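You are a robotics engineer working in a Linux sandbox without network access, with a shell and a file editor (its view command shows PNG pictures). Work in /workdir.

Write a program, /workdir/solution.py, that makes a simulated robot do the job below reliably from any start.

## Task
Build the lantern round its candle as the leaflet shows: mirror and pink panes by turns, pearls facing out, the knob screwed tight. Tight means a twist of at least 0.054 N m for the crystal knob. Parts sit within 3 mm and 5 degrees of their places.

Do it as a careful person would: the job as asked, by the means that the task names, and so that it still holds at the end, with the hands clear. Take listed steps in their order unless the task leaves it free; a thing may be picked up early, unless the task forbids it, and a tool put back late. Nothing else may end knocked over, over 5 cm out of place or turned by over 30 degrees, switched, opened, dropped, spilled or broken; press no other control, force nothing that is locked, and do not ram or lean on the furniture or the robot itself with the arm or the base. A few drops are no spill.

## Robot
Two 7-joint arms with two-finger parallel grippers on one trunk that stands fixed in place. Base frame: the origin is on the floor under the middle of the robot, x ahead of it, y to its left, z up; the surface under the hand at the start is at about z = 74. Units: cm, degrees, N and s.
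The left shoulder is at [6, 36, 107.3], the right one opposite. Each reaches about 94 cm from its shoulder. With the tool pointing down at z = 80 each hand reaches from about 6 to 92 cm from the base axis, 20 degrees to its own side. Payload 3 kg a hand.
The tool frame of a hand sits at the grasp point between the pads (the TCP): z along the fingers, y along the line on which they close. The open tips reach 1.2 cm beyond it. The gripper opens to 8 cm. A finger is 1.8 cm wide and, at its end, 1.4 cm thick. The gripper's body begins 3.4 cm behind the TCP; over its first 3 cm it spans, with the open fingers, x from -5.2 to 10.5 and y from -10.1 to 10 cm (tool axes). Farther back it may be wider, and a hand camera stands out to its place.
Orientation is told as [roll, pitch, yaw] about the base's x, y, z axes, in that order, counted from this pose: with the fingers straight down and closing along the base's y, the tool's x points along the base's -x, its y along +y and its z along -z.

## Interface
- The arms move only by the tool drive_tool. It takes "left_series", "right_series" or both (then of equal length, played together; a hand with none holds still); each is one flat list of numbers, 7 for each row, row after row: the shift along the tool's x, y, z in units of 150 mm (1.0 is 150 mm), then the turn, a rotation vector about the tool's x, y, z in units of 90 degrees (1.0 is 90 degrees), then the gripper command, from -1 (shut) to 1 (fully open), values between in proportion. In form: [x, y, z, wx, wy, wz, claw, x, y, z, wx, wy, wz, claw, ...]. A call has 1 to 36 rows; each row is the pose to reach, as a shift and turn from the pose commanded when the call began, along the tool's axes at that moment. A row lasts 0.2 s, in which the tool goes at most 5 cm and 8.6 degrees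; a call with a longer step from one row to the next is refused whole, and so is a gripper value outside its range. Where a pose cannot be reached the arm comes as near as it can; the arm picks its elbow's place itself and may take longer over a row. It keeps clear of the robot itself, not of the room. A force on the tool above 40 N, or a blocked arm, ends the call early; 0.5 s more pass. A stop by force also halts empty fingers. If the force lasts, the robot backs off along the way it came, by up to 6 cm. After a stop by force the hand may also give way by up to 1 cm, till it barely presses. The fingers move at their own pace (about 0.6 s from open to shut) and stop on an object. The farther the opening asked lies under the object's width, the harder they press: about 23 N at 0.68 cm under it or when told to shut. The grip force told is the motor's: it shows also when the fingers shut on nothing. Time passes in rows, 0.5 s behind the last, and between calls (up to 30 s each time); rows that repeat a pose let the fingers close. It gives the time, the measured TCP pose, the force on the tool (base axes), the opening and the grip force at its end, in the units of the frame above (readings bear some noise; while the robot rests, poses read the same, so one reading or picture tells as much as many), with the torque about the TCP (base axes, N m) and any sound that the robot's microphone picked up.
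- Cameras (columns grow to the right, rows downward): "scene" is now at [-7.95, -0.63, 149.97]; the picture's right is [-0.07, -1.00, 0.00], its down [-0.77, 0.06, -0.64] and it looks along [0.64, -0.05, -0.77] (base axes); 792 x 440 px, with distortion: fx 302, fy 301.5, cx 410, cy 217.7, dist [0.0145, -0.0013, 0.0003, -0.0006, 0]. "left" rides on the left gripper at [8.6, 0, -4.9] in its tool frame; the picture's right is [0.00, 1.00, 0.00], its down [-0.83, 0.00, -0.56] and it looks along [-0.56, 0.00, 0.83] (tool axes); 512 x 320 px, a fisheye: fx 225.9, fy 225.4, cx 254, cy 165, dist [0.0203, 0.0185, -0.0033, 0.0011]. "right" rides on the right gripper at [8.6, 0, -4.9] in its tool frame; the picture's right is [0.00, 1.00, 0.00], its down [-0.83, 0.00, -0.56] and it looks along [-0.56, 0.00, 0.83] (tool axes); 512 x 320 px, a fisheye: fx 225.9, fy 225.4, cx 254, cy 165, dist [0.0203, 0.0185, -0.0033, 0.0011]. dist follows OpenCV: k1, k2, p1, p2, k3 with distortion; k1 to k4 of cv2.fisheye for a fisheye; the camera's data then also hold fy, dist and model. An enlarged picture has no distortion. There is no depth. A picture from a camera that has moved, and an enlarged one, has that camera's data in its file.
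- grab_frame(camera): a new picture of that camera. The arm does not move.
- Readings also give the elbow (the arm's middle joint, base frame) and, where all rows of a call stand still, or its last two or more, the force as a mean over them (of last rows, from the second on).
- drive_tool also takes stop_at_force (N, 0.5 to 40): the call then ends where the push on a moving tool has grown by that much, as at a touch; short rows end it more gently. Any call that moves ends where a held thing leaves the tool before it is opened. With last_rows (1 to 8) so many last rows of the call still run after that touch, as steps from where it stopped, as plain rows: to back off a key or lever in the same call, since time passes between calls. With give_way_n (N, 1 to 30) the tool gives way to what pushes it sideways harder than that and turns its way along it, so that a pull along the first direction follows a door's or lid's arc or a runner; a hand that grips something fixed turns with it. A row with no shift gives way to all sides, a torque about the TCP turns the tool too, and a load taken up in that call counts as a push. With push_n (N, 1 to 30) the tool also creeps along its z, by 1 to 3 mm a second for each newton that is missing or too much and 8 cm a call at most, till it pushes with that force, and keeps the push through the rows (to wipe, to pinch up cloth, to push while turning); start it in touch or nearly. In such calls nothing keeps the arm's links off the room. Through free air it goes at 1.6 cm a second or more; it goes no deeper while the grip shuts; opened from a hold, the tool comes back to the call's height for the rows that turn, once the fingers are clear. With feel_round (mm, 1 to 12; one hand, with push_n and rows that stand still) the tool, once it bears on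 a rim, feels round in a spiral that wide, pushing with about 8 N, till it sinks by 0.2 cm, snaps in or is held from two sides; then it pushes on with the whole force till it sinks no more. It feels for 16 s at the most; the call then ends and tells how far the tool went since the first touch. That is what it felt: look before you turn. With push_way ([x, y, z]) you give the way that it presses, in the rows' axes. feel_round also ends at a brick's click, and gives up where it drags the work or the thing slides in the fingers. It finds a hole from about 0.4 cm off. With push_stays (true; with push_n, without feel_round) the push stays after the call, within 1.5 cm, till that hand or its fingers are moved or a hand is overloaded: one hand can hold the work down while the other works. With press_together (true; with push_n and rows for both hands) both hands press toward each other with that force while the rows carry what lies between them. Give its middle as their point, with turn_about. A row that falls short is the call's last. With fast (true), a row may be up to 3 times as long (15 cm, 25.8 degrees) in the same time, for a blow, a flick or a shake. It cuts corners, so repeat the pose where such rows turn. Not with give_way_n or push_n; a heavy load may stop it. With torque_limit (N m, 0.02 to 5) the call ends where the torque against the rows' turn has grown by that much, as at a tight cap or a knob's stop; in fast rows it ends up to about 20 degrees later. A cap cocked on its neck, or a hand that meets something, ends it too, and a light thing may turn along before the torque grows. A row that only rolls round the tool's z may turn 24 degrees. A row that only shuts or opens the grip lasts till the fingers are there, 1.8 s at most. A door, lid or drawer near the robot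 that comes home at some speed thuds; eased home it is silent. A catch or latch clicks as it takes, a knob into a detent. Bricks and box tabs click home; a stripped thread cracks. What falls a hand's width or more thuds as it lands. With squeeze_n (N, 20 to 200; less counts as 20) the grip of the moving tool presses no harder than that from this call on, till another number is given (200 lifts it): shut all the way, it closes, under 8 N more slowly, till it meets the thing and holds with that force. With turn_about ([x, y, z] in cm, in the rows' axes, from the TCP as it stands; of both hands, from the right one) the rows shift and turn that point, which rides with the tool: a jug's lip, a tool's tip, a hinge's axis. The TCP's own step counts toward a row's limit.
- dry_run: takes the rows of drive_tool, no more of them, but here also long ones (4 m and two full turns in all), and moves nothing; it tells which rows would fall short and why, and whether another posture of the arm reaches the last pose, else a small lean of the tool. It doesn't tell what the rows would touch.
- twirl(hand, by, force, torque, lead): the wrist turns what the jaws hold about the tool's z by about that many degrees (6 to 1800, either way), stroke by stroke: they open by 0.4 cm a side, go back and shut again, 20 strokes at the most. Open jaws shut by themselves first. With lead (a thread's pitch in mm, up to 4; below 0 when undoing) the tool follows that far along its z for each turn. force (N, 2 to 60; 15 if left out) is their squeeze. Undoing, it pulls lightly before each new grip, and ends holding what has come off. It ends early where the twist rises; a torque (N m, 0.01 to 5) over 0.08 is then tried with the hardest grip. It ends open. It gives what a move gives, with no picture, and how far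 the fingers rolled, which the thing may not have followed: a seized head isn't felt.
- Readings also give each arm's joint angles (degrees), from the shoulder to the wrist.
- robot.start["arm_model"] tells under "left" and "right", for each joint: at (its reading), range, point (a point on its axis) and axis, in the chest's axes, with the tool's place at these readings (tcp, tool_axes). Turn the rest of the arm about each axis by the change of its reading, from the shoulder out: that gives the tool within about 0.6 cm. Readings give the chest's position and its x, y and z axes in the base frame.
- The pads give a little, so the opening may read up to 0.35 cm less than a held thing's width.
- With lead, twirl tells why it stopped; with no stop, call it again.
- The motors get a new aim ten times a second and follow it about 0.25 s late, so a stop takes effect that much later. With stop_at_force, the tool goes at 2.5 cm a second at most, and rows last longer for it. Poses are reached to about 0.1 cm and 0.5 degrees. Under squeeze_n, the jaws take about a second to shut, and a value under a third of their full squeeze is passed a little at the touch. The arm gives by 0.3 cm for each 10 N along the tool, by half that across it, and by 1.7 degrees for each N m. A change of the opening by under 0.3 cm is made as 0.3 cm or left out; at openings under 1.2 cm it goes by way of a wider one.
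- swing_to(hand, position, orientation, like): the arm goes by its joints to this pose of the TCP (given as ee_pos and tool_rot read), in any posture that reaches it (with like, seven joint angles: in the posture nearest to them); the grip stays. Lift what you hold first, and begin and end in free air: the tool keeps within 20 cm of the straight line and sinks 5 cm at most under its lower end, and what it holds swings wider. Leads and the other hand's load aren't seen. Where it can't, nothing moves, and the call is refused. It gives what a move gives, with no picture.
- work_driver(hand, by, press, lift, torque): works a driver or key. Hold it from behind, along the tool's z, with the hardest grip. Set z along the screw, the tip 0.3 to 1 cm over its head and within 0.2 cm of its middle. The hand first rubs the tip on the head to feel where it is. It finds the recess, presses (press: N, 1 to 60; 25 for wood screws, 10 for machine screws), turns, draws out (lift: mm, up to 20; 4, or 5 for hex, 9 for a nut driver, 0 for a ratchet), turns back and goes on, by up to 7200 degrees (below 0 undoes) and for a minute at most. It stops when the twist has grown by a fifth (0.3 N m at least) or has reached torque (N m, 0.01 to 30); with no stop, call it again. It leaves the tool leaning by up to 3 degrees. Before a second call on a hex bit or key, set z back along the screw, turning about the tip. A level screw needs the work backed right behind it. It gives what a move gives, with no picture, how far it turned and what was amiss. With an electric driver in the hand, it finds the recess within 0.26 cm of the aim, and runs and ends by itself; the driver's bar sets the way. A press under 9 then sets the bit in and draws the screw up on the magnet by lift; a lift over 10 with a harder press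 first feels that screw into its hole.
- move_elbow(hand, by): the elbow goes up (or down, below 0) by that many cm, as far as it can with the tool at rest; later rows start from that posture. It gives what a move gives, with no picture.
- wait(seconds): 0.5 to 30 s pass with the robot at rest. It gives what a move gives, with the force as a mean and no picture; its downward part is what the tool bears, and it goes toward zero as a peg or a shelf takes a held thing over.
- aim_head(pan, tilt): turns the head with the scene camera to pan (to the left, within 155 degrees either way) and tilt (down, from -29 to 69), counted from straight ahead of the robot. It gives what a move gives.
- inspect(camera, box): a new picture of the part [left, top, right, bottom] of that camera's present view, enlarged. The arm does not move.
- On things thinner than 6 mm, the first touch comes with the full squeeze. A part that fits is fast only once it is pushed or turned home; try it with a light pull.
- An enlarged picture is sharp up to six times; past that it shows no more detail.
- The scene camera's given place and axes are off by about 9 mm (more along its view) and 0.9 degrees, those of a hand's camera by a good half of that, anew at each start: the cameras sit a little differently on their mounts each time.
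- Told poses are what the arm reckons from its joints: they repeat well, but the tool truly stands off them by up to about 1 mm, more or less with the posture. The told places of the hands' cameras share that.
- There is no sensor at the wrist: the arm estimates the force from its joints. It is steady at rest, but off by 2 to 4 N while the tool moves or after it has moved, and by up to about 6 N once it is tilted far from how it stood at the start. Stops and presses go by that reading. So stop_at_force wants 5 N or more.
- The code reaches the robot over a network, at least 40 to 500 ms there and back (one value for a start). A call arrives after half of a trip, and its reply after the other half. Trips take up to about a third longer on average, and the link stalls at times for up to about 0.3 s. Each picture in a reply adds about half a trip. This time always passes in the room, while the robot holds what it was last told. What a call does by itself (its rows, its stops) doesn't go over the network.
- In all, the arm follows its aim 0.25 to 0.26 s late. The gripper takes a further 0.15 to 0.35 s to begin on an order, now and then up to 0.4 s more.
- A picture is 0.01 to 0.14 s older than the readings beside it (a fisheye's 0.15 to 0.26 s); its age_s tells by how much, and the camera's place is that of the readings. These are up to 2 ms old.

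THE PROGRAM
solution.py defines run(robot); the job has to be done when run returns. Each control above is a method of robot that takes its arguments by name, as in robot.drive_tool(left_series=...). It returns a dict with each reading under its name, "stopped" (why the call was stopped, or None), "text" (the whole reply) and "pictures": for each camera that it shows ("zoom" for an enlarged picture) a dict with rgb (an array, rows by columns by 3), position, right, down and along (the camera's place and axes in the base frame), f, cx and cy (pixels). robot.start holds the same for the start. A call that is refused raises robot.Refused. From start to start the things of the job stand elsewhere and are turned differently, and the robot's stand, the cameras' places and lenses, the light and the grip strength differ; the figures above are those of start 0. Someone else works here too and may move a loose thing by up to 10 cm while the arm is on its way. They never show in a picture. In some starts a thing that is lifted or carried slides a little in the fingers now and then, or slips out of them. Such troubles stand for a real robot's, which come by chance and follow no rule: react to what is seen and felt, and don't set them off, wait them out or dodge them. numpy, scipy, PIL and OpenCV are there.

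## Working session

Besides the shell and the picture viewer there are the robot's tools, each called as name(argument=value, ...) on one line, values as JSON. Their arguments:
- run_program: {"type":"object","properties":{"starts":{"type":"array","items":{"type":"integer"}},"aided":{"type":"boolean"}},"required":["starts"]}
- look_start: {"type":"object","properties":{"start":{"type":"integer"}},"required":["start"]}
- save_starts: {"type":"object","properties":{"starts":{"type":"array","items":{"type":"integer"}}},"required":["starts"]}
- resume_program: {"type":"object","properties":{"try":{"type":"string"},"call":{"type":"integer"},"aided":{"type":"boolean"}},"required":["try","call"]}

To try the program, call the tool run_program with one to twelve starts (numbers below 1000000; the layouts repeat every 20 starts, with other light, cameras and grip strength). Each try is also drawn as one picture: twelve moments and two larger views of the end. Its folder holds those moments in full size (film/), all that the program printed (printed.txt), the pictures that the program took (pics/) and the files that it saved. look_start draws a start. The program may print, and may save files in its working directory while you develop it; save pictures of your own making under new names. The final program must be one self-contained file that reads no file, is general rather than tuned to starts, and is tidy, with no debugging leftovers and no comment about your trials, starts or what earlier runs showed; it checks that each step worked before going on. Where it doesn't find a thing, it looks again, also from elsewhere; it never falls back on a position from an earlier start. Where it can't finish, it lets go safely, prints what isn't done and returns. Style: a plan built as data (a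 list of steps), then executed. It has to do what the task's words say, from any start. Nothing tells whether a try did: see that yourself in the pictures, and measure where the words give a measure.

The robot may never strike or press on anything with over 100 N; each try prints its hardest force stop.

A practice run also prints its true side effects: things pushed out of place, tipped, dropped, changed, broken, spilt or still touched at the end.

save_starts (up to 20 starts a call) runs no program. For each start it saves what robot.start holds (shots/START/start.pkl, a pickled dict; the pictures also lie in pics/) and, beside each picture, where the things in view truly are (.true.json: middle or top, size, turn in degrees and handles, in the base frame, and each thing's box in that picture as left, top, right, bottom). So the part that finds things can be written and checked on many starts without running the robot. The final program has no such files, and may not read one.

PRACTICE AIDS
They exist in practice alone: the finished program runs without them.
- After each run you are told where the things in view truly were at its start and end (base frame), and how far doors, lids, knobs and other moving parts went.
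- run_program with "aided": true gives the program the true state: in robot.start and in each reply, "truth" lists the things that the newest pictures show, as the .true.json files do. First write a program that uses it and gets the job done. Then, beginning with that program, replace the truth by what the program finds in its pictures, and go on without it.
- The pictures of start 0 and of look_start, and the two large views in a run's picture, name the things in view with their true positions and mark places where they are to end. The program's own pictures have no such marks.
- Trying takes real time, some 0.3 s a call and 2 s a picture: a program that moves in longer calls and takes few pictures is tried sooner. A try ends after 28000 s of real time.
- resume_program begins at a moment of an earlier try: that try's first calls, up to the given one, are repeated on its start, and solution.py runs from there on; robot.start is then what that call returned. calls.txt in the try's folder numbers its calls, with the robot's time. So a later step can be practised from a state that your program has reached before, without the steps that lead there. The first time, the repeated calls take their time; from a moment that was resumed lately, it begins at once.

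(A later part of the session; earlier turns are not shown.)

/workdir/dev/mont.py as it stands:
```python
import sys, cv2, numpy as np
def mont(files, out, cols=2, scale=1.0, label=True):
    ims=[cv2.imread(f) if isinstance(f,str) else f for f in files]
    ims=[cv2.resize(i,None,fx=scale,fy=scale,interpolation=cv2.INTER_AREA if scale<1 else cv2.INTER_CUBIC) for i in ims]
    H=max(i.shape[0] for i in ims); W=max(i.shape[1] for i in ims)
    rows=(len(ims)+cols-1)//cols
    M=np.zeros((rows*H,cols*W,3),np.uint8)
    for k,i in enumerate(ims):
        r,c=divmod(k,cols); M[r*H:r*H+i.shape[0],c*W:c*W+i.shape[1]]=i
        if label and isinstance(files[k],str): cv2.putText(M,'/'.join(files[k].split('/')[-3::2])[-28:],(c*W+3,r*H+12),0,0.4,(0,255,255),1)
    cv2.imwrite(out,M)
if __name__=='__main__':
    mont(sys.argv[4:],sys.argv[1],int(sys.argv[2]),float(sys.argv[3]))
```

```bash
cd /workdir; cat dev/mock.py; cat dev/strays.py; cat dev/tools.py; cat dev/summary.py
```

```text
"""Kinematic stand-in with wireframe pictures, for testing the program's logic."""
import sys, os, pickle, importlib.util, numpy as np, cv2
spec=importlib.util.spec_from_file_location('sol','/workdir/solution.py'); S=importlib.util.module_from_spec(spec); sys.modules['sol']=S; spec.loader.exec_module(S)
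from sol import *
inv=np.linalg.inv
class Mock:
    class Refused(Exception): pass
    def __init__(s,k,events=()):
        st=pickle.load(open(f'/workdir/shots/{k}/start.pkl','rb')); s.st=st; s.events=dict(events); s.grips=0
        import json,glob
        T=json.load(open(glob.glob(f'/workdir/shots/{k}/pics/*scene*.true.json')[0])); T={o['name']:o for o in T['things']}
        at=lambda n,z:shift(*T[n]['centre'][:2],z)@turn(z=T[n]['yaw'])
        s.parts=[Part('frame',at('lantern frame',74)),Part('stand',at('pane stand',74)),Part('candle',at('pillar candle',75)),Part('roof',at('lantern roof',77.8))]
        s.parts.append(Part('knob',at('crystal knob',76.3)@turn(z=180)@turn(y=80) if T['crystal knob']['tilt']>45 else at('crystal knob',77.35)))
        for x,y in STAND_SLOTS: s.parts.append(Part('mirror pane' if x<0 else 'pink pane',s.parts[1].pose@shift(x,y,5.9)))
        s.tool={};s.mount={};s.open={};s.held={};s.err={}
        rng=np.random.default_rng(k); s.rng=rng
        for h in ('left','right'):
            p=shift(*st[h+'_ee_pos']); p[:3,:3]=Rotation.from_euler('xyz',st[h+'_tool_rot'],degrees=True).as_matrix(); s.tool[h]=p@FINGERS_DOWN
            s.mount[h]=between(s.tool[h],camera_pose(st['pictures'][h])); s.open[h]=8.; s.held[h]=None; s.err[h]=nudge(rng.normal(size=6)*.35)
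        s.err['scene']=nudge(rng.normal(size=6)*.5); s.turned=0
        s.start=dict(st,truth=s.truth())
    def truth(s):
        out=[]
        for p in s.parts:
            out.append(dict(name=S._NAMES[p.kind],centre=carry(p.pose,S._MID[p.kind]),tilt=round(tilt_of(p.pose)),yaw=heading(p.pose[:,2])+180 if tilt_of(p.pose)>45 else heading(p.pose[:,0])))
        return out
    def reply(s,stopped=None):
        r=dict(stopped=stopped,text='',time_s=0,pictures={},truth=s.truth())
        for h,sg in (('left',1),('right',-1)):
            t=s.tool[h]; r[h+'_ee_pos']=place_of(t); r[h+'_tool_rot']=Rotation.from_matrix((t@FINGERS_DOWN)[:3,:3]).as_euler('xyz',degrees=True)
            r[h+'_opening']=s.open[h]; r[h+'_finger_force']=30 if s.held[h] else 0
            easy=heading(place_of(t)-[6,36*sg,0])-45*sg
            r[h+'_joint angles']=[0]*6+[-45+sg*wrap(yaw_and_lean(t)[0]-easy)]
        return r
    def rest(s,p):
        F=s.parts[0]; d=span(p.place,F.place)
        if d<7: return 74+{'candle':1.2,'roof':12,'knob':18.95}.get(p.kind,6.5)
        return {'candle':75,'roof':77.8,'knob':77.35 if tilt_of(p.pose)<45 else 76.3}.get(p.kind,79.9)
    def settle(s,p):
        if p.kind=='knob' and tilt_of(p.pose)<20: p.pose=shift(*p.place)
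        p.pose=placed(p.pose,[*p.place[:2],min(p.place[2],s.rest(p))])
    def drive_tool(s,stop_at_force=None,torque_limit=None,**kw):
        (key,rows),=[(k,v) for k,v in kw.items() if 'series' in k]; h=key.split('_')[0]; rows=np.array(rows).reshape(-1,7); t0=s.tool[h]
        assert len(rows)<=36 and np.abs(rows[:,6]).max()<=1
        if torque_limit and s.turned>2100: return s.reply('the torque grew by the amount asked')
        for row in rows:
            t=t0@nudge(row[:6]*[15,15,15,90,90,90]); step=six_of(between(s.tool[h],t))
            assert np.linalg.norm(step[:3])<=5.001 and np.linalg.norm(step[3:])<=8.6,step
            s.tool[h]=t; gap=(row[6]+1)*4
            if s.held[h] and gap>s.open[h]: s.settle(s.held[h][0]); s.held[h]=None
            if not s.held[h]:
                s.open[h]=gap
                if gap==0:
                    for p in s.parts[2:]:
                        if np.linalg.norm(carry(p.pose,place_of(HANDLING[p.kind].grips[0]))-place_of(t))<1:
                            s.held[h]=[p,between(t,p.pose)]; s.open[h]=HANDLING[p.kind].width-.06; s.grips+=1
            if s.held[h]:
                p,rel=s.held[h]; p.pose=t@rel
                ev=s.events.get(s.grips)
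                if ev=='slide' and p.place[2]>s.rest(p)+1.5: s.held[h][1]=between(t,shift(z=-1.5)@p.pose); del s.events[s.grips]
                if ev=='slip' and p.place[2]>s.rest(p)+1.2: s.held[h]=None; s.open[h]=0; s.settle(p); del s.events[s.grips]; return s.reply('the held thing left the tool')
                if ev=='frame' and p.place[2]>s.rest(p)+2:
                    D=shift(-5,4)@shift(*s.parts[0].place)@turn(z=12)@shift(*-s.parts[0].place); del s.events[s.grips]
                    for q in [q for q in s.parts if q is not p and span(q.place,s.parts[0].place)<7]: q.pose=D@q.pose
                under=s.rest(p)-p.place[2]
                if stop_at_force and under>0:
                    s.tool[h]=shift(z=under)@t; p.pose=shift(z=under)@p.pose; return s.reply('the force changed by as much as was asked')
        return s.reply()
    def wait(s,seconds): return s.reply()
    def aim_head(s,pan,tilt): return s.reply()
    def swing_to(s,hand,position,orientation,like=None):
        p=shift(*position); p[:3,:3]=Rotation.from_euler('xyz',orientation,degrees=True).as_matrix(); s.tool[hand]=p@FINGERS_DOWN; return s.reply()
    def grab_frame(s,camera): return dict(stopped=None,text='',pictures={camera:s.st['pictures'][camera]})
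    def twirl(s,hand,by,force,torque,lead):
        go=min(900,2150-s.turned); s.turned+=go; k=s.parts[4]; k.pose=shift(z=-go/3600)@k.pose; s.open[hand]=4.1; s.held[hand]=None
        return dict(s.reply('the twist at the wrist rose to the torque asked for' if go<900 else None),**{'fingers rolled':go})
    def inspect(s,camera,box):
        L=s.st['pictures'][camera]; told=camera_pose(L) if camera=='scene' else s.tool[camera]@s.mount[camera]
        px=np.array([(x,y) for x in (box[0],box[2]) for y in (box[1],box[3])],float); u=(px-[L['cx'],L['cy']])/L['f']
        if camera!='scene': r=np.linalg.norm(u,axis=1,keepdims=True); u=u/r*np.tan(np.minimum(r,1.2))
        W=792 if camera=='scene' else 512; lo,hi=u.min(0),u.max(0); f=W/(hi-lo).max(); size=np.ceil((hi-lo)*f).astype(int)
        pic=dict(rgb=np.zeros((size[1],size[0],3),np.uint8),position=place_of(told),right=told[:3,0],down=told[:3,1],along=told[:3,2],f=f,cx=-lo[0]*f,cy=-lo[1]*f)
        cam=Camera(camera,L); cam.error=s.err[camera]; v=View.__new__(View); S._vi(v,pic,cam,[x for h in s.tool for x in carry_solids(s.tool[h],gripper_solids(s.open[h]))])
        im=np.full((size[1],size[0]),120.,np.float32); yy,xx=np.mgrid[-4:5,-4:5]
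        for p in s.parts:
            rows,pts,nor=v.outline(p.shape,p.pose,solids_of(q for q in s.parts if q is not p))
            for a,n,c in zip(v.pixels(pts),nor,rows[:,6]):
                i=a.round().astype(int)
                if (i>4).all() and (i<size-5).all():
                    dx,dy=xx+i[0]-a[0],yy+i[1]-a[1]; d=dx*n[0]+dy*n[1]; t=dx*n[1]-dy*n[0]
                    im[i[1]-4:i[1]+5,i[0]-4:i[0]+5]+=(c or 1)*25*np.tanh(d*1.5)*np.exp(-(d/3.5)**2-(t/3.5)**2)
        pic['rgb']=np.clip(im[...,None]+s.rng.normal(size=(*im.shape,3)),0,255).astype(np.uint8)
        return dict(stopped=None,text='',pictures={'zoom':pic},truth=s.truth())
if __name__=='__main__':
    os.makedirs('/tmp/mock'+sys.argv[1],exist_ok=True); os.chdir('/tmp/mock'+sys.argv[1])
    m=Mock(int(sys.argv[1]),[(int(e.split(':')[0]),e.split(':')[1]) for e in sys.argv[2:]]); S.run(m)
    for p in m.parts[2:]: print(p.kind,six_of(between(m.parts[0].pose,p.pose)))
import sys,os; sys.path.insert(0,'/workdir/dev')
from tools import *
import lantern
from multiprocessing import Pool
D=pickle.load(open('/workdir/dev/drops.pkl','rb'))
def fallen(mirror):
    def resting(level, tilt, period):
        return [shift(z=level + PANE_HEIGHT / 2 * np.cos(np.radians(tilt)) + 0.16) @ turn(z=yaw) @ turn(x=-tilt) for yaw in range(0, period, 8)]
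    rests = [r for level, tilt in ((0, 90), (0, 72), (0, 48), (2.6, 90), (2.6, 37), (2.6, 18)) for r in resting(level, tilt, 180 if tilt == 90 else 360)]
    s = Shape(5.8, -5.3, 5.3, rests, (0.8, 12, 5), blur=0.05)
    up = turn(x=90)
    s.loop(carry(up, rectangle(0, 0, 4.6, 10.6, 0.16)), 0.4)
    if mirror: s.loop(carry(up, rectangle(0, 0, 3.4, 9.4, 0.16)), 0.4)
    else:
        for z in PEARL_HEIGHTS: s.ring(0.49, 0, 20, shift(z=z) @ up)
    return s
SHAPES['fm']=fallen(True); SHAPES['fp']=fallen(False)
def erase(view, parts):
    for part in [p for t in parts for p in (t, *t.cargo())]:
        if part.kind == 'frame':
            px = view.pixels(carry(np.linalg.inv(view.pose), part.hull())).astype(np.int32)
            cv2.fillConvexPoly(view.steepness, cv2.convexHull(px), 0)
        else:
            rows, points, normals = view.outline(part.shape, part.pose); s = view.scale(part.place)
            for p, n in zip(view.pixels(points), normals):
                t = np.array([-n[1], n[0]]) * 0.35 * s
                cv2.line(view.steepness, (p - t).astype(int), (p + t).astype(int), 0, max(2, int(0.3 * s)))
def mscan(views, kind, middle, reach):
    shape, level = SHAPES[kind], middle[2]
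    low, high = np.clip([middle[:2] - reach, middle[:2] + reach], *np.transpose([WORK_X, WORK_Y]))
    counts = np.ceil((high - low + 0.1) / (views[0].pose[2, 3] - level) * 4)
    tile, cell = (high - low) / counts, 0.4
    found = []
    for index in product(*map(np.arange, counts)):
        poses = [shift(*low + tile * np.add(index, 0.5), level) @ rest for rest in shape.rests]
        poses = [p for p in poses if min(abs(unit(place_of(between(p, v.pose)))[1]) for v in views) > .15]
        found += search(views, shape, poses, grid((*tile / 2, 0), cell), cell, (), 120)[:2]
    return found
def one(i):
    run,n,pics,things,level,at,o=D[i]
    views=[]
    for p,e,sc,name in pics:
        c=Camera(name,p); c.error=e; c.doubt=0; views.append(View(p,c,sc)); erase(views[-1],things)
    kind='fm' if 'mirror' in o['name'] else 'fp'; t0=time.time()
    screens=solids_of(things); mid=np.array([*o['centre'][:2],level])+[1.3,-2.1,0]
    found=mscan([views[0],views[2]],kind,mid,13); t1=time.time()
    txt=f"{i} {kind} tilt {o['tilt']} scan {t1-t0:.0f}s "; best=[]
    for pose in likeliest(found,3):
        sc=[s for s,p in found if p is pose][0]
        p=home_in(views[1:],Part(kind,pose).loosened(0.8),screens)
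        txt+=f"| {sc:.2f} d{span(place_of(pose),o['centre']):.1f} t{tilt_of(pose):.0f}"+(f" -> {p.share:.2f}/{p.count} e{np.linalg.norm(p.place-o['centre']):.2f} t{tilt_of(p.pose):.0f} " if p else ' ')
        if p: best.append(p)
    print(txt,f'{time.time()-t1:.0f}s',flush=True)
    return overlay(views[1],[(p.shape,p.pose) for p in best[:1]],0.5,str(i))
idx=[i for i in range(len(D)) if i not in (3,5,6,18,27)]
with Pool(2) as P: ims=P.map(one,idx,1)
mont(ims,'/workdir/m.png',6,1.0)
import sys,pickle,glob,time; sys.path.insert(0,'/workdir/dev')
import numpy as np, cv2
from lantern import *
from mont import mont
np.set_printoptions(precision=2,suppress=True,linewidth=170)
def load(run):
    d=glob.glob(f'/workdir/runs/{run}*')[0]
    start,log=pickle.load(open(d+'/log.pkl','rb'))
    for n,kw,r in log:
        for p in r['pictures'].values(): p['rgb']=cv2.imdecode(p['rgb'],1)
    return start,log
def overlay(view,items,s=1.0,text=''):
    im=cv2.resize(view.rgb[...,::-1],None,fx=s,fy=s,interpolation=cv2.INTER_CUBIC if s>=1 else cv2.INTER_AREA)
    for k,(shape,pose) in enumerate(items):
        for a in view.pixels(view.outline(shape,pose)[1]):
            if np.abs(a).max()<5000: cv2.circle(im,(int(((a[0]+.5)*s-.5)*16),int(((a[1]+.5)*s-.5)*16)),13,[(0,0,255),(0,255,0),(255,0,0),(255,0,255)][k%4],-1,cv2.LINE_AA,4)
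    cv2.putText(im,text,(3,13),0,.45,(0,255,255),1)
    return im
def tpose(truth,name):
    o=[o for o in truth if name in o['name']][0]; return o

class Trace:
    def __init__(s,run):
        s.dir=glob.glob(f'/workdir/runs/{run}*')[0]
        s.start,s.log=pickle.load(open(s.dir+'/log.pkl','rb')); s.items=pickle.load(open(s.dir+'/trace.pkl','rb'))
    def pic(s,n):
        p=dict(s.log[n-1][2]['pictures']['zoom']); p['rgb']=cv2.imdecode(p['rgb'],1); return p
    def make(s,o,cams=None):
        cams={} if cams is None else cams
        if isinstance(o,dict) and o.get('t')=='View':
            if o['name'] not in cams:
                c=cams[o['name']]=Camera(o['name'],s.start['pictures'][o['name']]); c.error=o['error'].copy(); c.doubt=o['doubt']
            v=View(s.pic(o['n']),cams[o['name']],o['screens']); v.n=o['n']; return v
        if isinstance(o,dict) and o.get('t')=='Camera':
            c=cams[o['name']]=Camera(o['name'],s.start['pictures'][o['name']]); c.error=o['error'].copy(); return c
        if isinstance(o,dict) and o.get('t')=='Part': return Part(o['kind'],o['pose'].copy(),o['doubt'],s.make(o['riders']),o['share'],o['count'])
        if isinstance(o,(list,tuple)): return type(o)(s.make(x,cams) for x in o)
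        return o
    def calls(s,name): return [n for f,n,a,r in s.items if f==name]
    def get(s,name,n):
        f,n,a,r=[i for i in s.items if i[0]==name and i[1]==n][0]; return s.make(a),s.make(r)
    def truth(s,n):
        for k in range(n,0,-1):
            if s.log[k-1][2].get('truth'): return s.log[k-1][2]['truth']
_src=open('/workdir/dev/trace.py').read(); exec(_src[_src.index('_NAMES ='):_src.index('def _say')])
def say(p,truth):
    e=_err(p,truth); return f'{p.kind} {p.share:.2f}/{p.count}'+(f' err {e[0][0]:.2f} {e[0][1]:.2f} {e[0][2]:.2f} yaw {e[1]:.1f} tilt {e[2]:.1f}/{e[3]}' if e else '')
err=_err
"""Margins over a set of runs: python3 dev/summary.py 014"""
import sys,re,glob,collections,numpy as np
np.set_printoptions(precision=2,suppress=True,linewidth=170)
S=collections.defaultdict(list)
pat=re.compile(r'([a-z ]+?) (\d\.\d\d)/(\d+) err (\S+) (\S+) (\S+) yaw (\S+) tilt (\S+)/(\S+)')
for pre in sys.argv[1:]:
  for f in sorted(glob.glob(f'/workdir/runs/{pre}*/out.txt')):
    run=f.split('/')[-2].replace('_start','/'); stage='hover'
    for l in open(f):
        if l.startswith('Done'): stage='hover'; fitted=False
        elif not l.startswith('   ['): print(run,l.strip()[:150]); stage='hover'
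        m=re.match(r'   \[(\d+)\] (\w+) ',l)
        if not m: continue
        n,fn=m.groups(); P=[(p[0].strip(),*map(float,p[1:])) for p in pat.findall(l.split(': ',1)[-1])]
        if fn=='fit_pair' and len(P)==2:
            a,p=P
            if p[0]=='frame': a,p=p,a
            rel=np.subtract(p[3:6],a[3:6]); S[('pair',p[0],stage)].append((p[1],a[1],np.hypot(*rel[:2]),abs(rel[2]),abs(p[7]-p[8]),f'{run}:{n}'))
        elif fn=='feel' and 'enough 0.30' not in l and 'enough 0.50' not in l: stage='seat'
        elif fn in('identify','home_in') and P:
            p=P[0]; S[(fn,p[0],'')].append((p[1],p[1],np.hypot(*p[3:5]),abs(p[5]),abs(p[7]-p[8]),f'{run}:{n}'))
for k,v in sorted(S.items()):
    A=np.array([r[:5] for r in v]); w=lambda i,s:v[int(np.argmax(s*A[:,i]))][5]
    print(f'{" ".join(k):26s} n{len(v):3d} share {A[:,0].min():.2f} ({w(0,-1)}) base {A[:,1].min():.2f} xy {np.median(A[:,2]):.2f}/{A[:,2].max():.2f} ({w(2,1)}) z {np.median(A[:,3]):.2f}/{A[:,3].max():.2f} ({w(3,1)}) tilt {np.median(A[:,4]):.1f}/{A[:,4].max():.1f}')
```

```bash
cd /workdir; cat dev/x_poses.py; cat dev/hook.py; cat dev/ed.py; cat runs/018*/out.txt | head -60; cat dev/plan.py; diff <(cat old/src_017/2_shapes.py) src/2_shapes.py | grep '^<' 
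```

```text
def _poses(job):
    L, Rr = job.hands
    M = np.array([46, 0, 106.])
    def go(hand, pose, tag):
        kw = hand.series(hand.path(pose, 4.0)[:36])
        try: hand.move(pose, rest=1); ok = 'ok'
        except Trouble as t: ok = str(t)
        print(tag, ok, six_of(between(pose, hand.tool)), np.array(hand.reading('joint angles')), np.array(hand.reading('elbow')))
    for h in job.hands: job.park(h)
    go(Rr, tool_at((50, -8, 100), 0), 'model')
    for k, (yaw, pitch) in enumerate(((-90, -56),)):
        go(L, L.viewpoint(np.array([50, -8, 106.]), 40, yaw, pitch, 34), 'photo')
        v = job.look(L, carry(Rr.tool, drum(13, 3, -25))); 
        for name, t in (('a', 0), ('b', 90)):
            go(Rr, tool_at((50, -8, 100), t), 'model'); v = job.look(L, carry(Rr.tool, drum(13, 3, -25)))
            _TRACE.append(('photo', PROXY.n, _plain(v), Rr.tool))
    for h in job.hands: job.park(h)
    for hand in job.hands:
        for d, pitch in ((45, -60), (45, -90), (45, -110), (75, -60), (75, -90), (75, -110), (45, 60), (45, 90), (75, 90), (20, 90)):
            go(hand, tool_at(M, -hand.sign * d + 180 * (pitch > 0), pitch), f'{hand.side} giver {d} {pitch}')
            if pitch in (-110, 90): job.park(hand)
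        if hand is L:
            for d, lean, yaw in product((45, 75), (50,), (90, -90)):
                go(Rr, shift(*M) @ turn(z=-d) @ turn(y=lean) @ turn(z=yaw) @ FINGERS_DOWN, f'right taker {d} {lean} {yaw}'); job.park(Rr)
    r = job.link.call('dry_run', **L.series([shift(90, 0, 0) @ L.aim])); print({k: v for k, v in r.items() if k != 'truth'})
    r = job.link.call('dry_run', **L.series([shift(5, 0, 0) @ L.aim])); print({k: v for k, v in r.items() if k != 'truth'})
PLAN = [Step('poses', _poses, (), 1)]


# ================= development hook
import pickle as _pickle, time as _time, traceback as _tb
_run = run
_LOG = []
class _Proxy:
    def __init__(s, r): s._r = r; s.start = r.start; s.Refused = r.Refused; s.n = 0; s.truth = r.start.get('truth')
    def __getattr__(s, name):
        f = getattr(s._r, name)
        def g(**kw):
            s.n += 1
            r = f(**kw)
            q = {k: v for k, v in r.items() if k != 'pictures'}
            q['pictures'] = {c: {k: (cv2.imencode('.png', v)[1] if k == 'rgb' else v) for k, v in p.items()} for c, p in r.get('pictures', {}).items()}
            _LOG.append((name, kw, q))
            if r.get('truth'): s.truth = r['truth']
            if r.get('stopped') and 'as much as was asked' not in r['stopped']: print(f'   [{s.n}] stopped:', r['stopped'])
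            extra = [l for l in r.get('text', '').split('\n') if l and not l.startswith(('time_s', 'left_', 'right_', 'chest', 'head pan', 'left joints allow', 'right joints allow', 'taken')) and 'an f, cx' not in l and 'mean' not in l and l != r.get('stopped')]
            if extra and name != 'dry_run': print(f'   [{s.n}] {name}:', ' | '.join(extra)[:400])
            return r
        return g
PROXY = None
def run(robot):
    global PROXY
    np.set_printoptions(precision=2, suppress=True, linewidth=170)
    PROXY = _Proxy(robot)
    import sys; _out = sys.stdout; sys.stdout = open('out.txt', 'w', buffering=1)
    try:
        _run(PROXY)
    except Exception:
        print(_tb.format_exc())
    finally:
        _pickle.dump((dict(robot.start), _LOG), open('log.pkl', 'wb')); _pickle.dump(globals().get('_TRACE'), open('trace.pkl', 'wb'))
def sub(path, old, new, count=1):
    s=open(path).read(); assert s.count(old)>=1,(path,old[:60]); open(path,'w').write(s.replace(old,new,count))
def cut(path, a, b, new):
    s=open(path).read(); i=s.index(a); j=s.index(b,i) if b else len(s); open(path,'w').write(s[:i]+new+s[j:])
G,S,V,R,J=['/workdir/src/'+n for n in ('1_geometry.py','2_shapes.py','3_vision.py','4_robot.py','5_job.py')]
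model ok [-0.04  0.01  0.07  0.1   0.    0.  ] [ 34.8   0.6  -2.4 129.1   0.   50.4  32.4] [ 13.19 -31.4  138.8 ]
photo ok [ 0.05 -0.03  0.02  0.13  0.3  -0.11] [  61.9  -31.8  -57.7  141.5   36.1   54.8 -104. ] [  6.1   50.69 136.5 ]
model ok [-0.05  0.03  0.08 -0.    0.    0.  ] [ 34.8   0.6  -2.4 129.1   0.   50.3  32.4] [ 13.19 -31.4  138.8 ]
model ok [ 0.01 -0.04  0.03 -0.2   0.2   0.  ] [ 33.1   0.6  -0.7 128.9   0.   50.7 -57.5] [ 13.3 -31.4 138.8]
left giver 45 -60 ok [ 0.1  -0.01  0.01  0.07  0.2   0.1 ] [ 85.3  -3.8 -45.4 155.7  -5.6 -32.7  -0.2] [ 12.18  32.8  139.19]
   [17] drive_tool: left hand out of reach, approached as far as the arm can: row 1 (row 1: joint 6 at its end (1 is at the shoulder); short by 0.0 cm and 8.0 degrees)
left giver 45 -90 the left hand did not get to [ 46.   0. 106.]: it is out of reach [ 0.05 -0.06 -0.03  0.1  30.2   0.03] [ 85.3  -3.8 -45.3 155.7  -5.5 -32.7  -0.3] [ 12.1  32.8 139.2]
   [18] drive_tool: left hand out of reach, approached as far as the arm can: row 1 (row 1: joint 6 at its end (1 is at the shoulder); short by 0.0 cm and 7.0 degrees)
left giver 45 -110 the left hand did not get to [ 46.   0. 106.]: it is out of reach [ 0.05 -0.06 -0.05  0.1  50.2   0.01] [ 85.3  -3.8 -45.3 155.7  -5.5 -32.7  -0.3] [ 12.1  32.8 139.2]
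left giver 75 -60 ok [ 0.06 -0.   -0.09 -0.29  0.2  -0.05] [  62.3  -11.   -22.6  141.7   98.8   27.3 -123. ] [  9.5   36.19 139.8 ]
left giver 75 -90 ok [ 0.05  0.05 -0.03 -0.   -0.   -0.  ] [  58.4   -5.7  -29.2  147.9  126.9   63.1 -153.1] [ 11.49  34.72 139.5 ]
left giver 75 -110 ok [0.01 0.01 0.01 0.15 0.1  0.27] [  56.4    6.1  -30.4  149.7  136.1   94.7 -159.7] [ 15.31  29.61 138.01]
left giver 45 60 ok [ 0.05  0.01  0.07 -0.09  0.   -0.35] [ 116.6  -42.9  -79.6  141.1 -132.6   22.7  -84.1] [ 22.41  50.62 131.49]
   [26] drive_tool: left hand out of reach, approached as far as the arm can: row 3 (row 3: joint 5 at its end (1 is at the shoulder); short by 0.0 cm and 3.0 degrees)
left giver 45 90 the left hand did not get to [ 46.   0. 106.]: it is out of reach [  0.04   0.01   0.08   0.2  -10.9    0.04] [ 120.4  -81.3  -87.1  148.7 -163.4   43.9  -92.8] [ 28.9   58.69 112.5 ]
left giver 75 90 ok [-0.03  0.08 -0.04 -0.2  -0.03  0.09] [ 124.7  -95.5  -94.8  130.2 -163.4   -0.1 -114.1] [ 30.61  57.09 103.59]
left giver 20 90 ok [ 0.06 -0.08 -0.05  0.    0.08 -0.06] [ 127.3  -41.7  -79.6  154.4 -156.6   77.9  -50.3] [ 24.49  46.89 131.9 ]
right taker 45 50 90 ok [-0.04 -0.01 -0.06  0.2  -0.22  0.05] [ 37.1   7.9 -10.7 115.4  48.5  81.9 -37.1] [ 16.8  -29.81 137.52]
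right taker 45 50 -90 ok [ 0.    0.13  0.06 -0.1   0.01  0.14] [ 132.2  -60.7  -88.2  118.7  -11.9   64.2 -174.1] [ 30.49 -50.78 123.  ]
right taker 75 50 90 ok [ 0.04 -0.03  0.13  0.2   0.08 -0.06] [ 38.1  -3.8  -7.6 132.2  62.3  55.6 -24. ] [ 11.39 -33.09 139.42]
right taker 75 50 -90 ok [ 0.01  0.12  0.08 -0.2  -0.09 -0.21] [ 120.6  -55.   -83.7  136.9  -13.7   32.7 -153.5] [ 26.   -53.6  126.19]
right giver 45 -60 ok [ 0.04  0.07 -0.03 -0.11  0.2   0.05] [ 71.9  -3.2 -32.5 155.7  -7.5 -32.8   2. ] [ 11.79 -32.5  139.19]
   [50] drive_tool: right hand out of reach, approached as far as the arm can: row 1 (row 1: joint 6 at its end (1 is at the shoulder); short by 0.0 cm and 8.0 degrees)
right giver 45 -90 the right hand did not get to [ 46.   0. 106.]: it is out of reach [ 0.03  0.06 -0.05 -0.1  30.2   0.08] [ 71.9  -3.2 -32.5 155.7  -7.5 -32.8   2. ] [ 11.79 -32.5  139.19]
   [51] drive_tool: right hand out of reach, approached as far as the arm can: row 1 (row 1: joint 6 at its end (1 is at the shoulder); short by 0.0 cm and 7.0 degrees)
right giver 45 -110 the right hand did not get to [ 46.   0. 106.]: it is out of reach [ 0.01  0.06 -0.06 -0.08 50.2   0.1 ] [ 71.9  -3.2 -32.5 155.7  -7.5 -32.8   2. ] [ 11.79 -32.5  139.19]
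right giver 75 -60 ok [-0.06  0.   -0.02  0.29  0.2   0.05] [ 120.8  -45.2  -72.3  146.8   55.7   -8.8 -101.1] [ 23.29 -49.71 131.29]
right giver 75 -90 ok [ 0.04 -0.03 -0.    0.1   0.26  0.14] [ 125.8  -98.6  -86.2  154.2   19.7  -26.5 -111.9] [ 30.99 -56.58 103.09]
right giver 75 -110 ok [-0.05 -0.08 -0.   -0.19  0.2   0.03] [ 132.   -98.7 -110.6  141.1  -73.6  -32.7  -40.6] [ 32.4  -53.69  99.7 ]
   [56] drive_tool: right hand out of reach, approached as far as the arm can: row 4 (row 4: joint 2, 6 at its end (1 is at the shoulder); short by 0.9 cm and 3.0 degrees)
  poses: the right hand did not get to [ 42. -50. 108.]: it is out of reach
   [58] drive_tool: right hand out of reach, approached as far as the arm can: row 1 (row 1: joint 2, 6 at its end (1 is at the shoulder); short by 0.9 cm and 3.0 degrees)
  the right hand did not get to [ 42. -50. 108.]: it is out of reach
Not done: poses
"""planning only: which hand/pane/grip per side on each layout"""
import sys,json,glob,pickle; sys.path.insert(0,'/workdir/dev')
from tools import *
class Rb:
    def __init__(s,k): s.start=pickle.load(open(f'/workdir/shots/{k}/start.pkl','rb'))
def plan(k,order,dx=0,dy=0,dyaw=0):
    T=json.load(open(glob.glob(f'/workdir/shots/{k}/pics/*scene*.true.json')[0]))['things']; D={o['name']:o for o in T}
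    at=lambda n,z:shift(dx,dy)@shift(*D[n]['centre'][:2],z)@turn(z=D[n]['yaw']+dyaw)
    job=Job(Rb(k)); S=at('pane stand',74)@turn(z=-dyaw)
    job.things={'frame':Part('frame',at('lantern frame',74),riders=(Part('candle',shift(z=1.2)),)),'stand':Part('stand',S,riders=tuple(Part('mirror pane' if x<0 else 'pink pane',shift(x,y,5.9)) for x,y in STAND_SLOTS))}
    job.number_sides(heading(job.frame.place-job.hands[0].shoulder)-30,job.frame.riders); out=[]; worst=-99
    for kind,side in order:
        seat=turn(z=30+60*side)@shift(GROOVE,0,6.5)@turn(z=90); goal=job.frame.pose@seat
        hand,part,grip=job.choose([p for p in job.things['stand'].cargo() if p.kind==kind],PANE.grips,[goal])
        st=[hand.stretch(lifted(p@grip,98)) for p in (part.pose,goal)]; worst=max(worst,*st)
        sr=[hand.strain(p@grip) for p in (part.pose,goal)]
        near=[replace(p,riders=()) for t in job.things.values() for p in (t,*t.cargo()) if apart(p.pose,part.pose)[0]>1]
        room=min(p.room(carry(q@grip,HAND_HULL)) for p in near for q in (part.pose,goal))
        out.append(f'{hand.side[0]}{180-tilt_of(grip):.0f} {st[0]:.1f}/{st[1]:.1f} s{sr[0]:.0f}/{sr[1]:.0f}'+(f' room {room:.1f}' if room<1 else ''))
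        s=job.things['stand']; job.things['stand']=replace(s,riders=tuple(r for r in s.riders if apart(s.pose@r.pose,part.pose)[0]>1))
        job.things['frame']=replace(job.frame,riders=(*job.frame.riders,Part(kind,seat)))
    return worst,out
A=[('mirror pane',s) for s in (1,5,3)]+[('pink pane',s) for s in (0,2,4)]
B=[('mirror pane',s) for s in (0,2,4)]+[('pink pane',s) for s in (1,5,3)]
if __name__=='__main__':
    for k in (2,4,5,11,12,13,14,16):
        for o in (A,B): w,o=plan(k,o); print(k,f'{w:.1f}',' | '.join(o[:2]+o[3:5]))
    for k in (14,16):
        for y in range(10,60,10): w,o=plan(k,A,0,0,y); print(k,y,f'{w:.1f}',' | '.join(o[:2]+o[3:5]))
< CANDLE_RADIUS, CANDLE_HEIGHT, FLAME_TOP = 2.25, 7.15, 8.7
<         self.samples = np.zeros((0, 7))
< def candle_shape():
<     shape = Shape(CANDLE_RADIUS, 0, FLAME_TOP, [shift(z=MAT), shift()], (0.3, 0, 0), blur=0.07)
<     shape.ring(CANDLE_RADIUS, CANDLE_HEIGHT - 0.03, 48)
<     shape.ring(CANDLE_RADIUS - 0.01, 0, 48)
<     shape.cylinders.append((CANDLE_RADIUS + 0.01, 0.3, CANDLE_HEIGHT - 0.3, 20))
<     shape.solids.append(prism(circle(CANDLE_RADIUS, 0, 16)[0], 0, CANDLE_HEIGHT))
< def gripper_solids(opening):
<     """Palm, pads and fingers in the tool frame, a little larger than they are."""
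<     half = opening / 2
<     solids = [block(-5.3, 3.0, -10.2, 10.2, -12, -3.3)]
<     for way in (1, -1):
<         solids.append(block(-1, 1, way * (half - 0.05), way * (half + 1.55), -0.8, 1.3))
<         solids.append(block(-1.1, 1.1, way * (half + 0.8), way * (half + 2.3), -2.0, -0.5))
<         solids.append(block(-1.2, 1.2, way * (half + 1.3), way * (half + 2.9), -3.4, -1.5))
<     return solids
<     "pearls": pane_shape(outline=False),
<     def room(self, points):
<         """How near the nearest of some points comes to the part or to its riders."""
<         gaps = np.maximum(span(points, self.place) - self.shape.radius, points[:, 2] - self.hull()[:, 2].max())
<         return min([gaps.min(), *(rider.room(points) for rider in self.cargo())])
```

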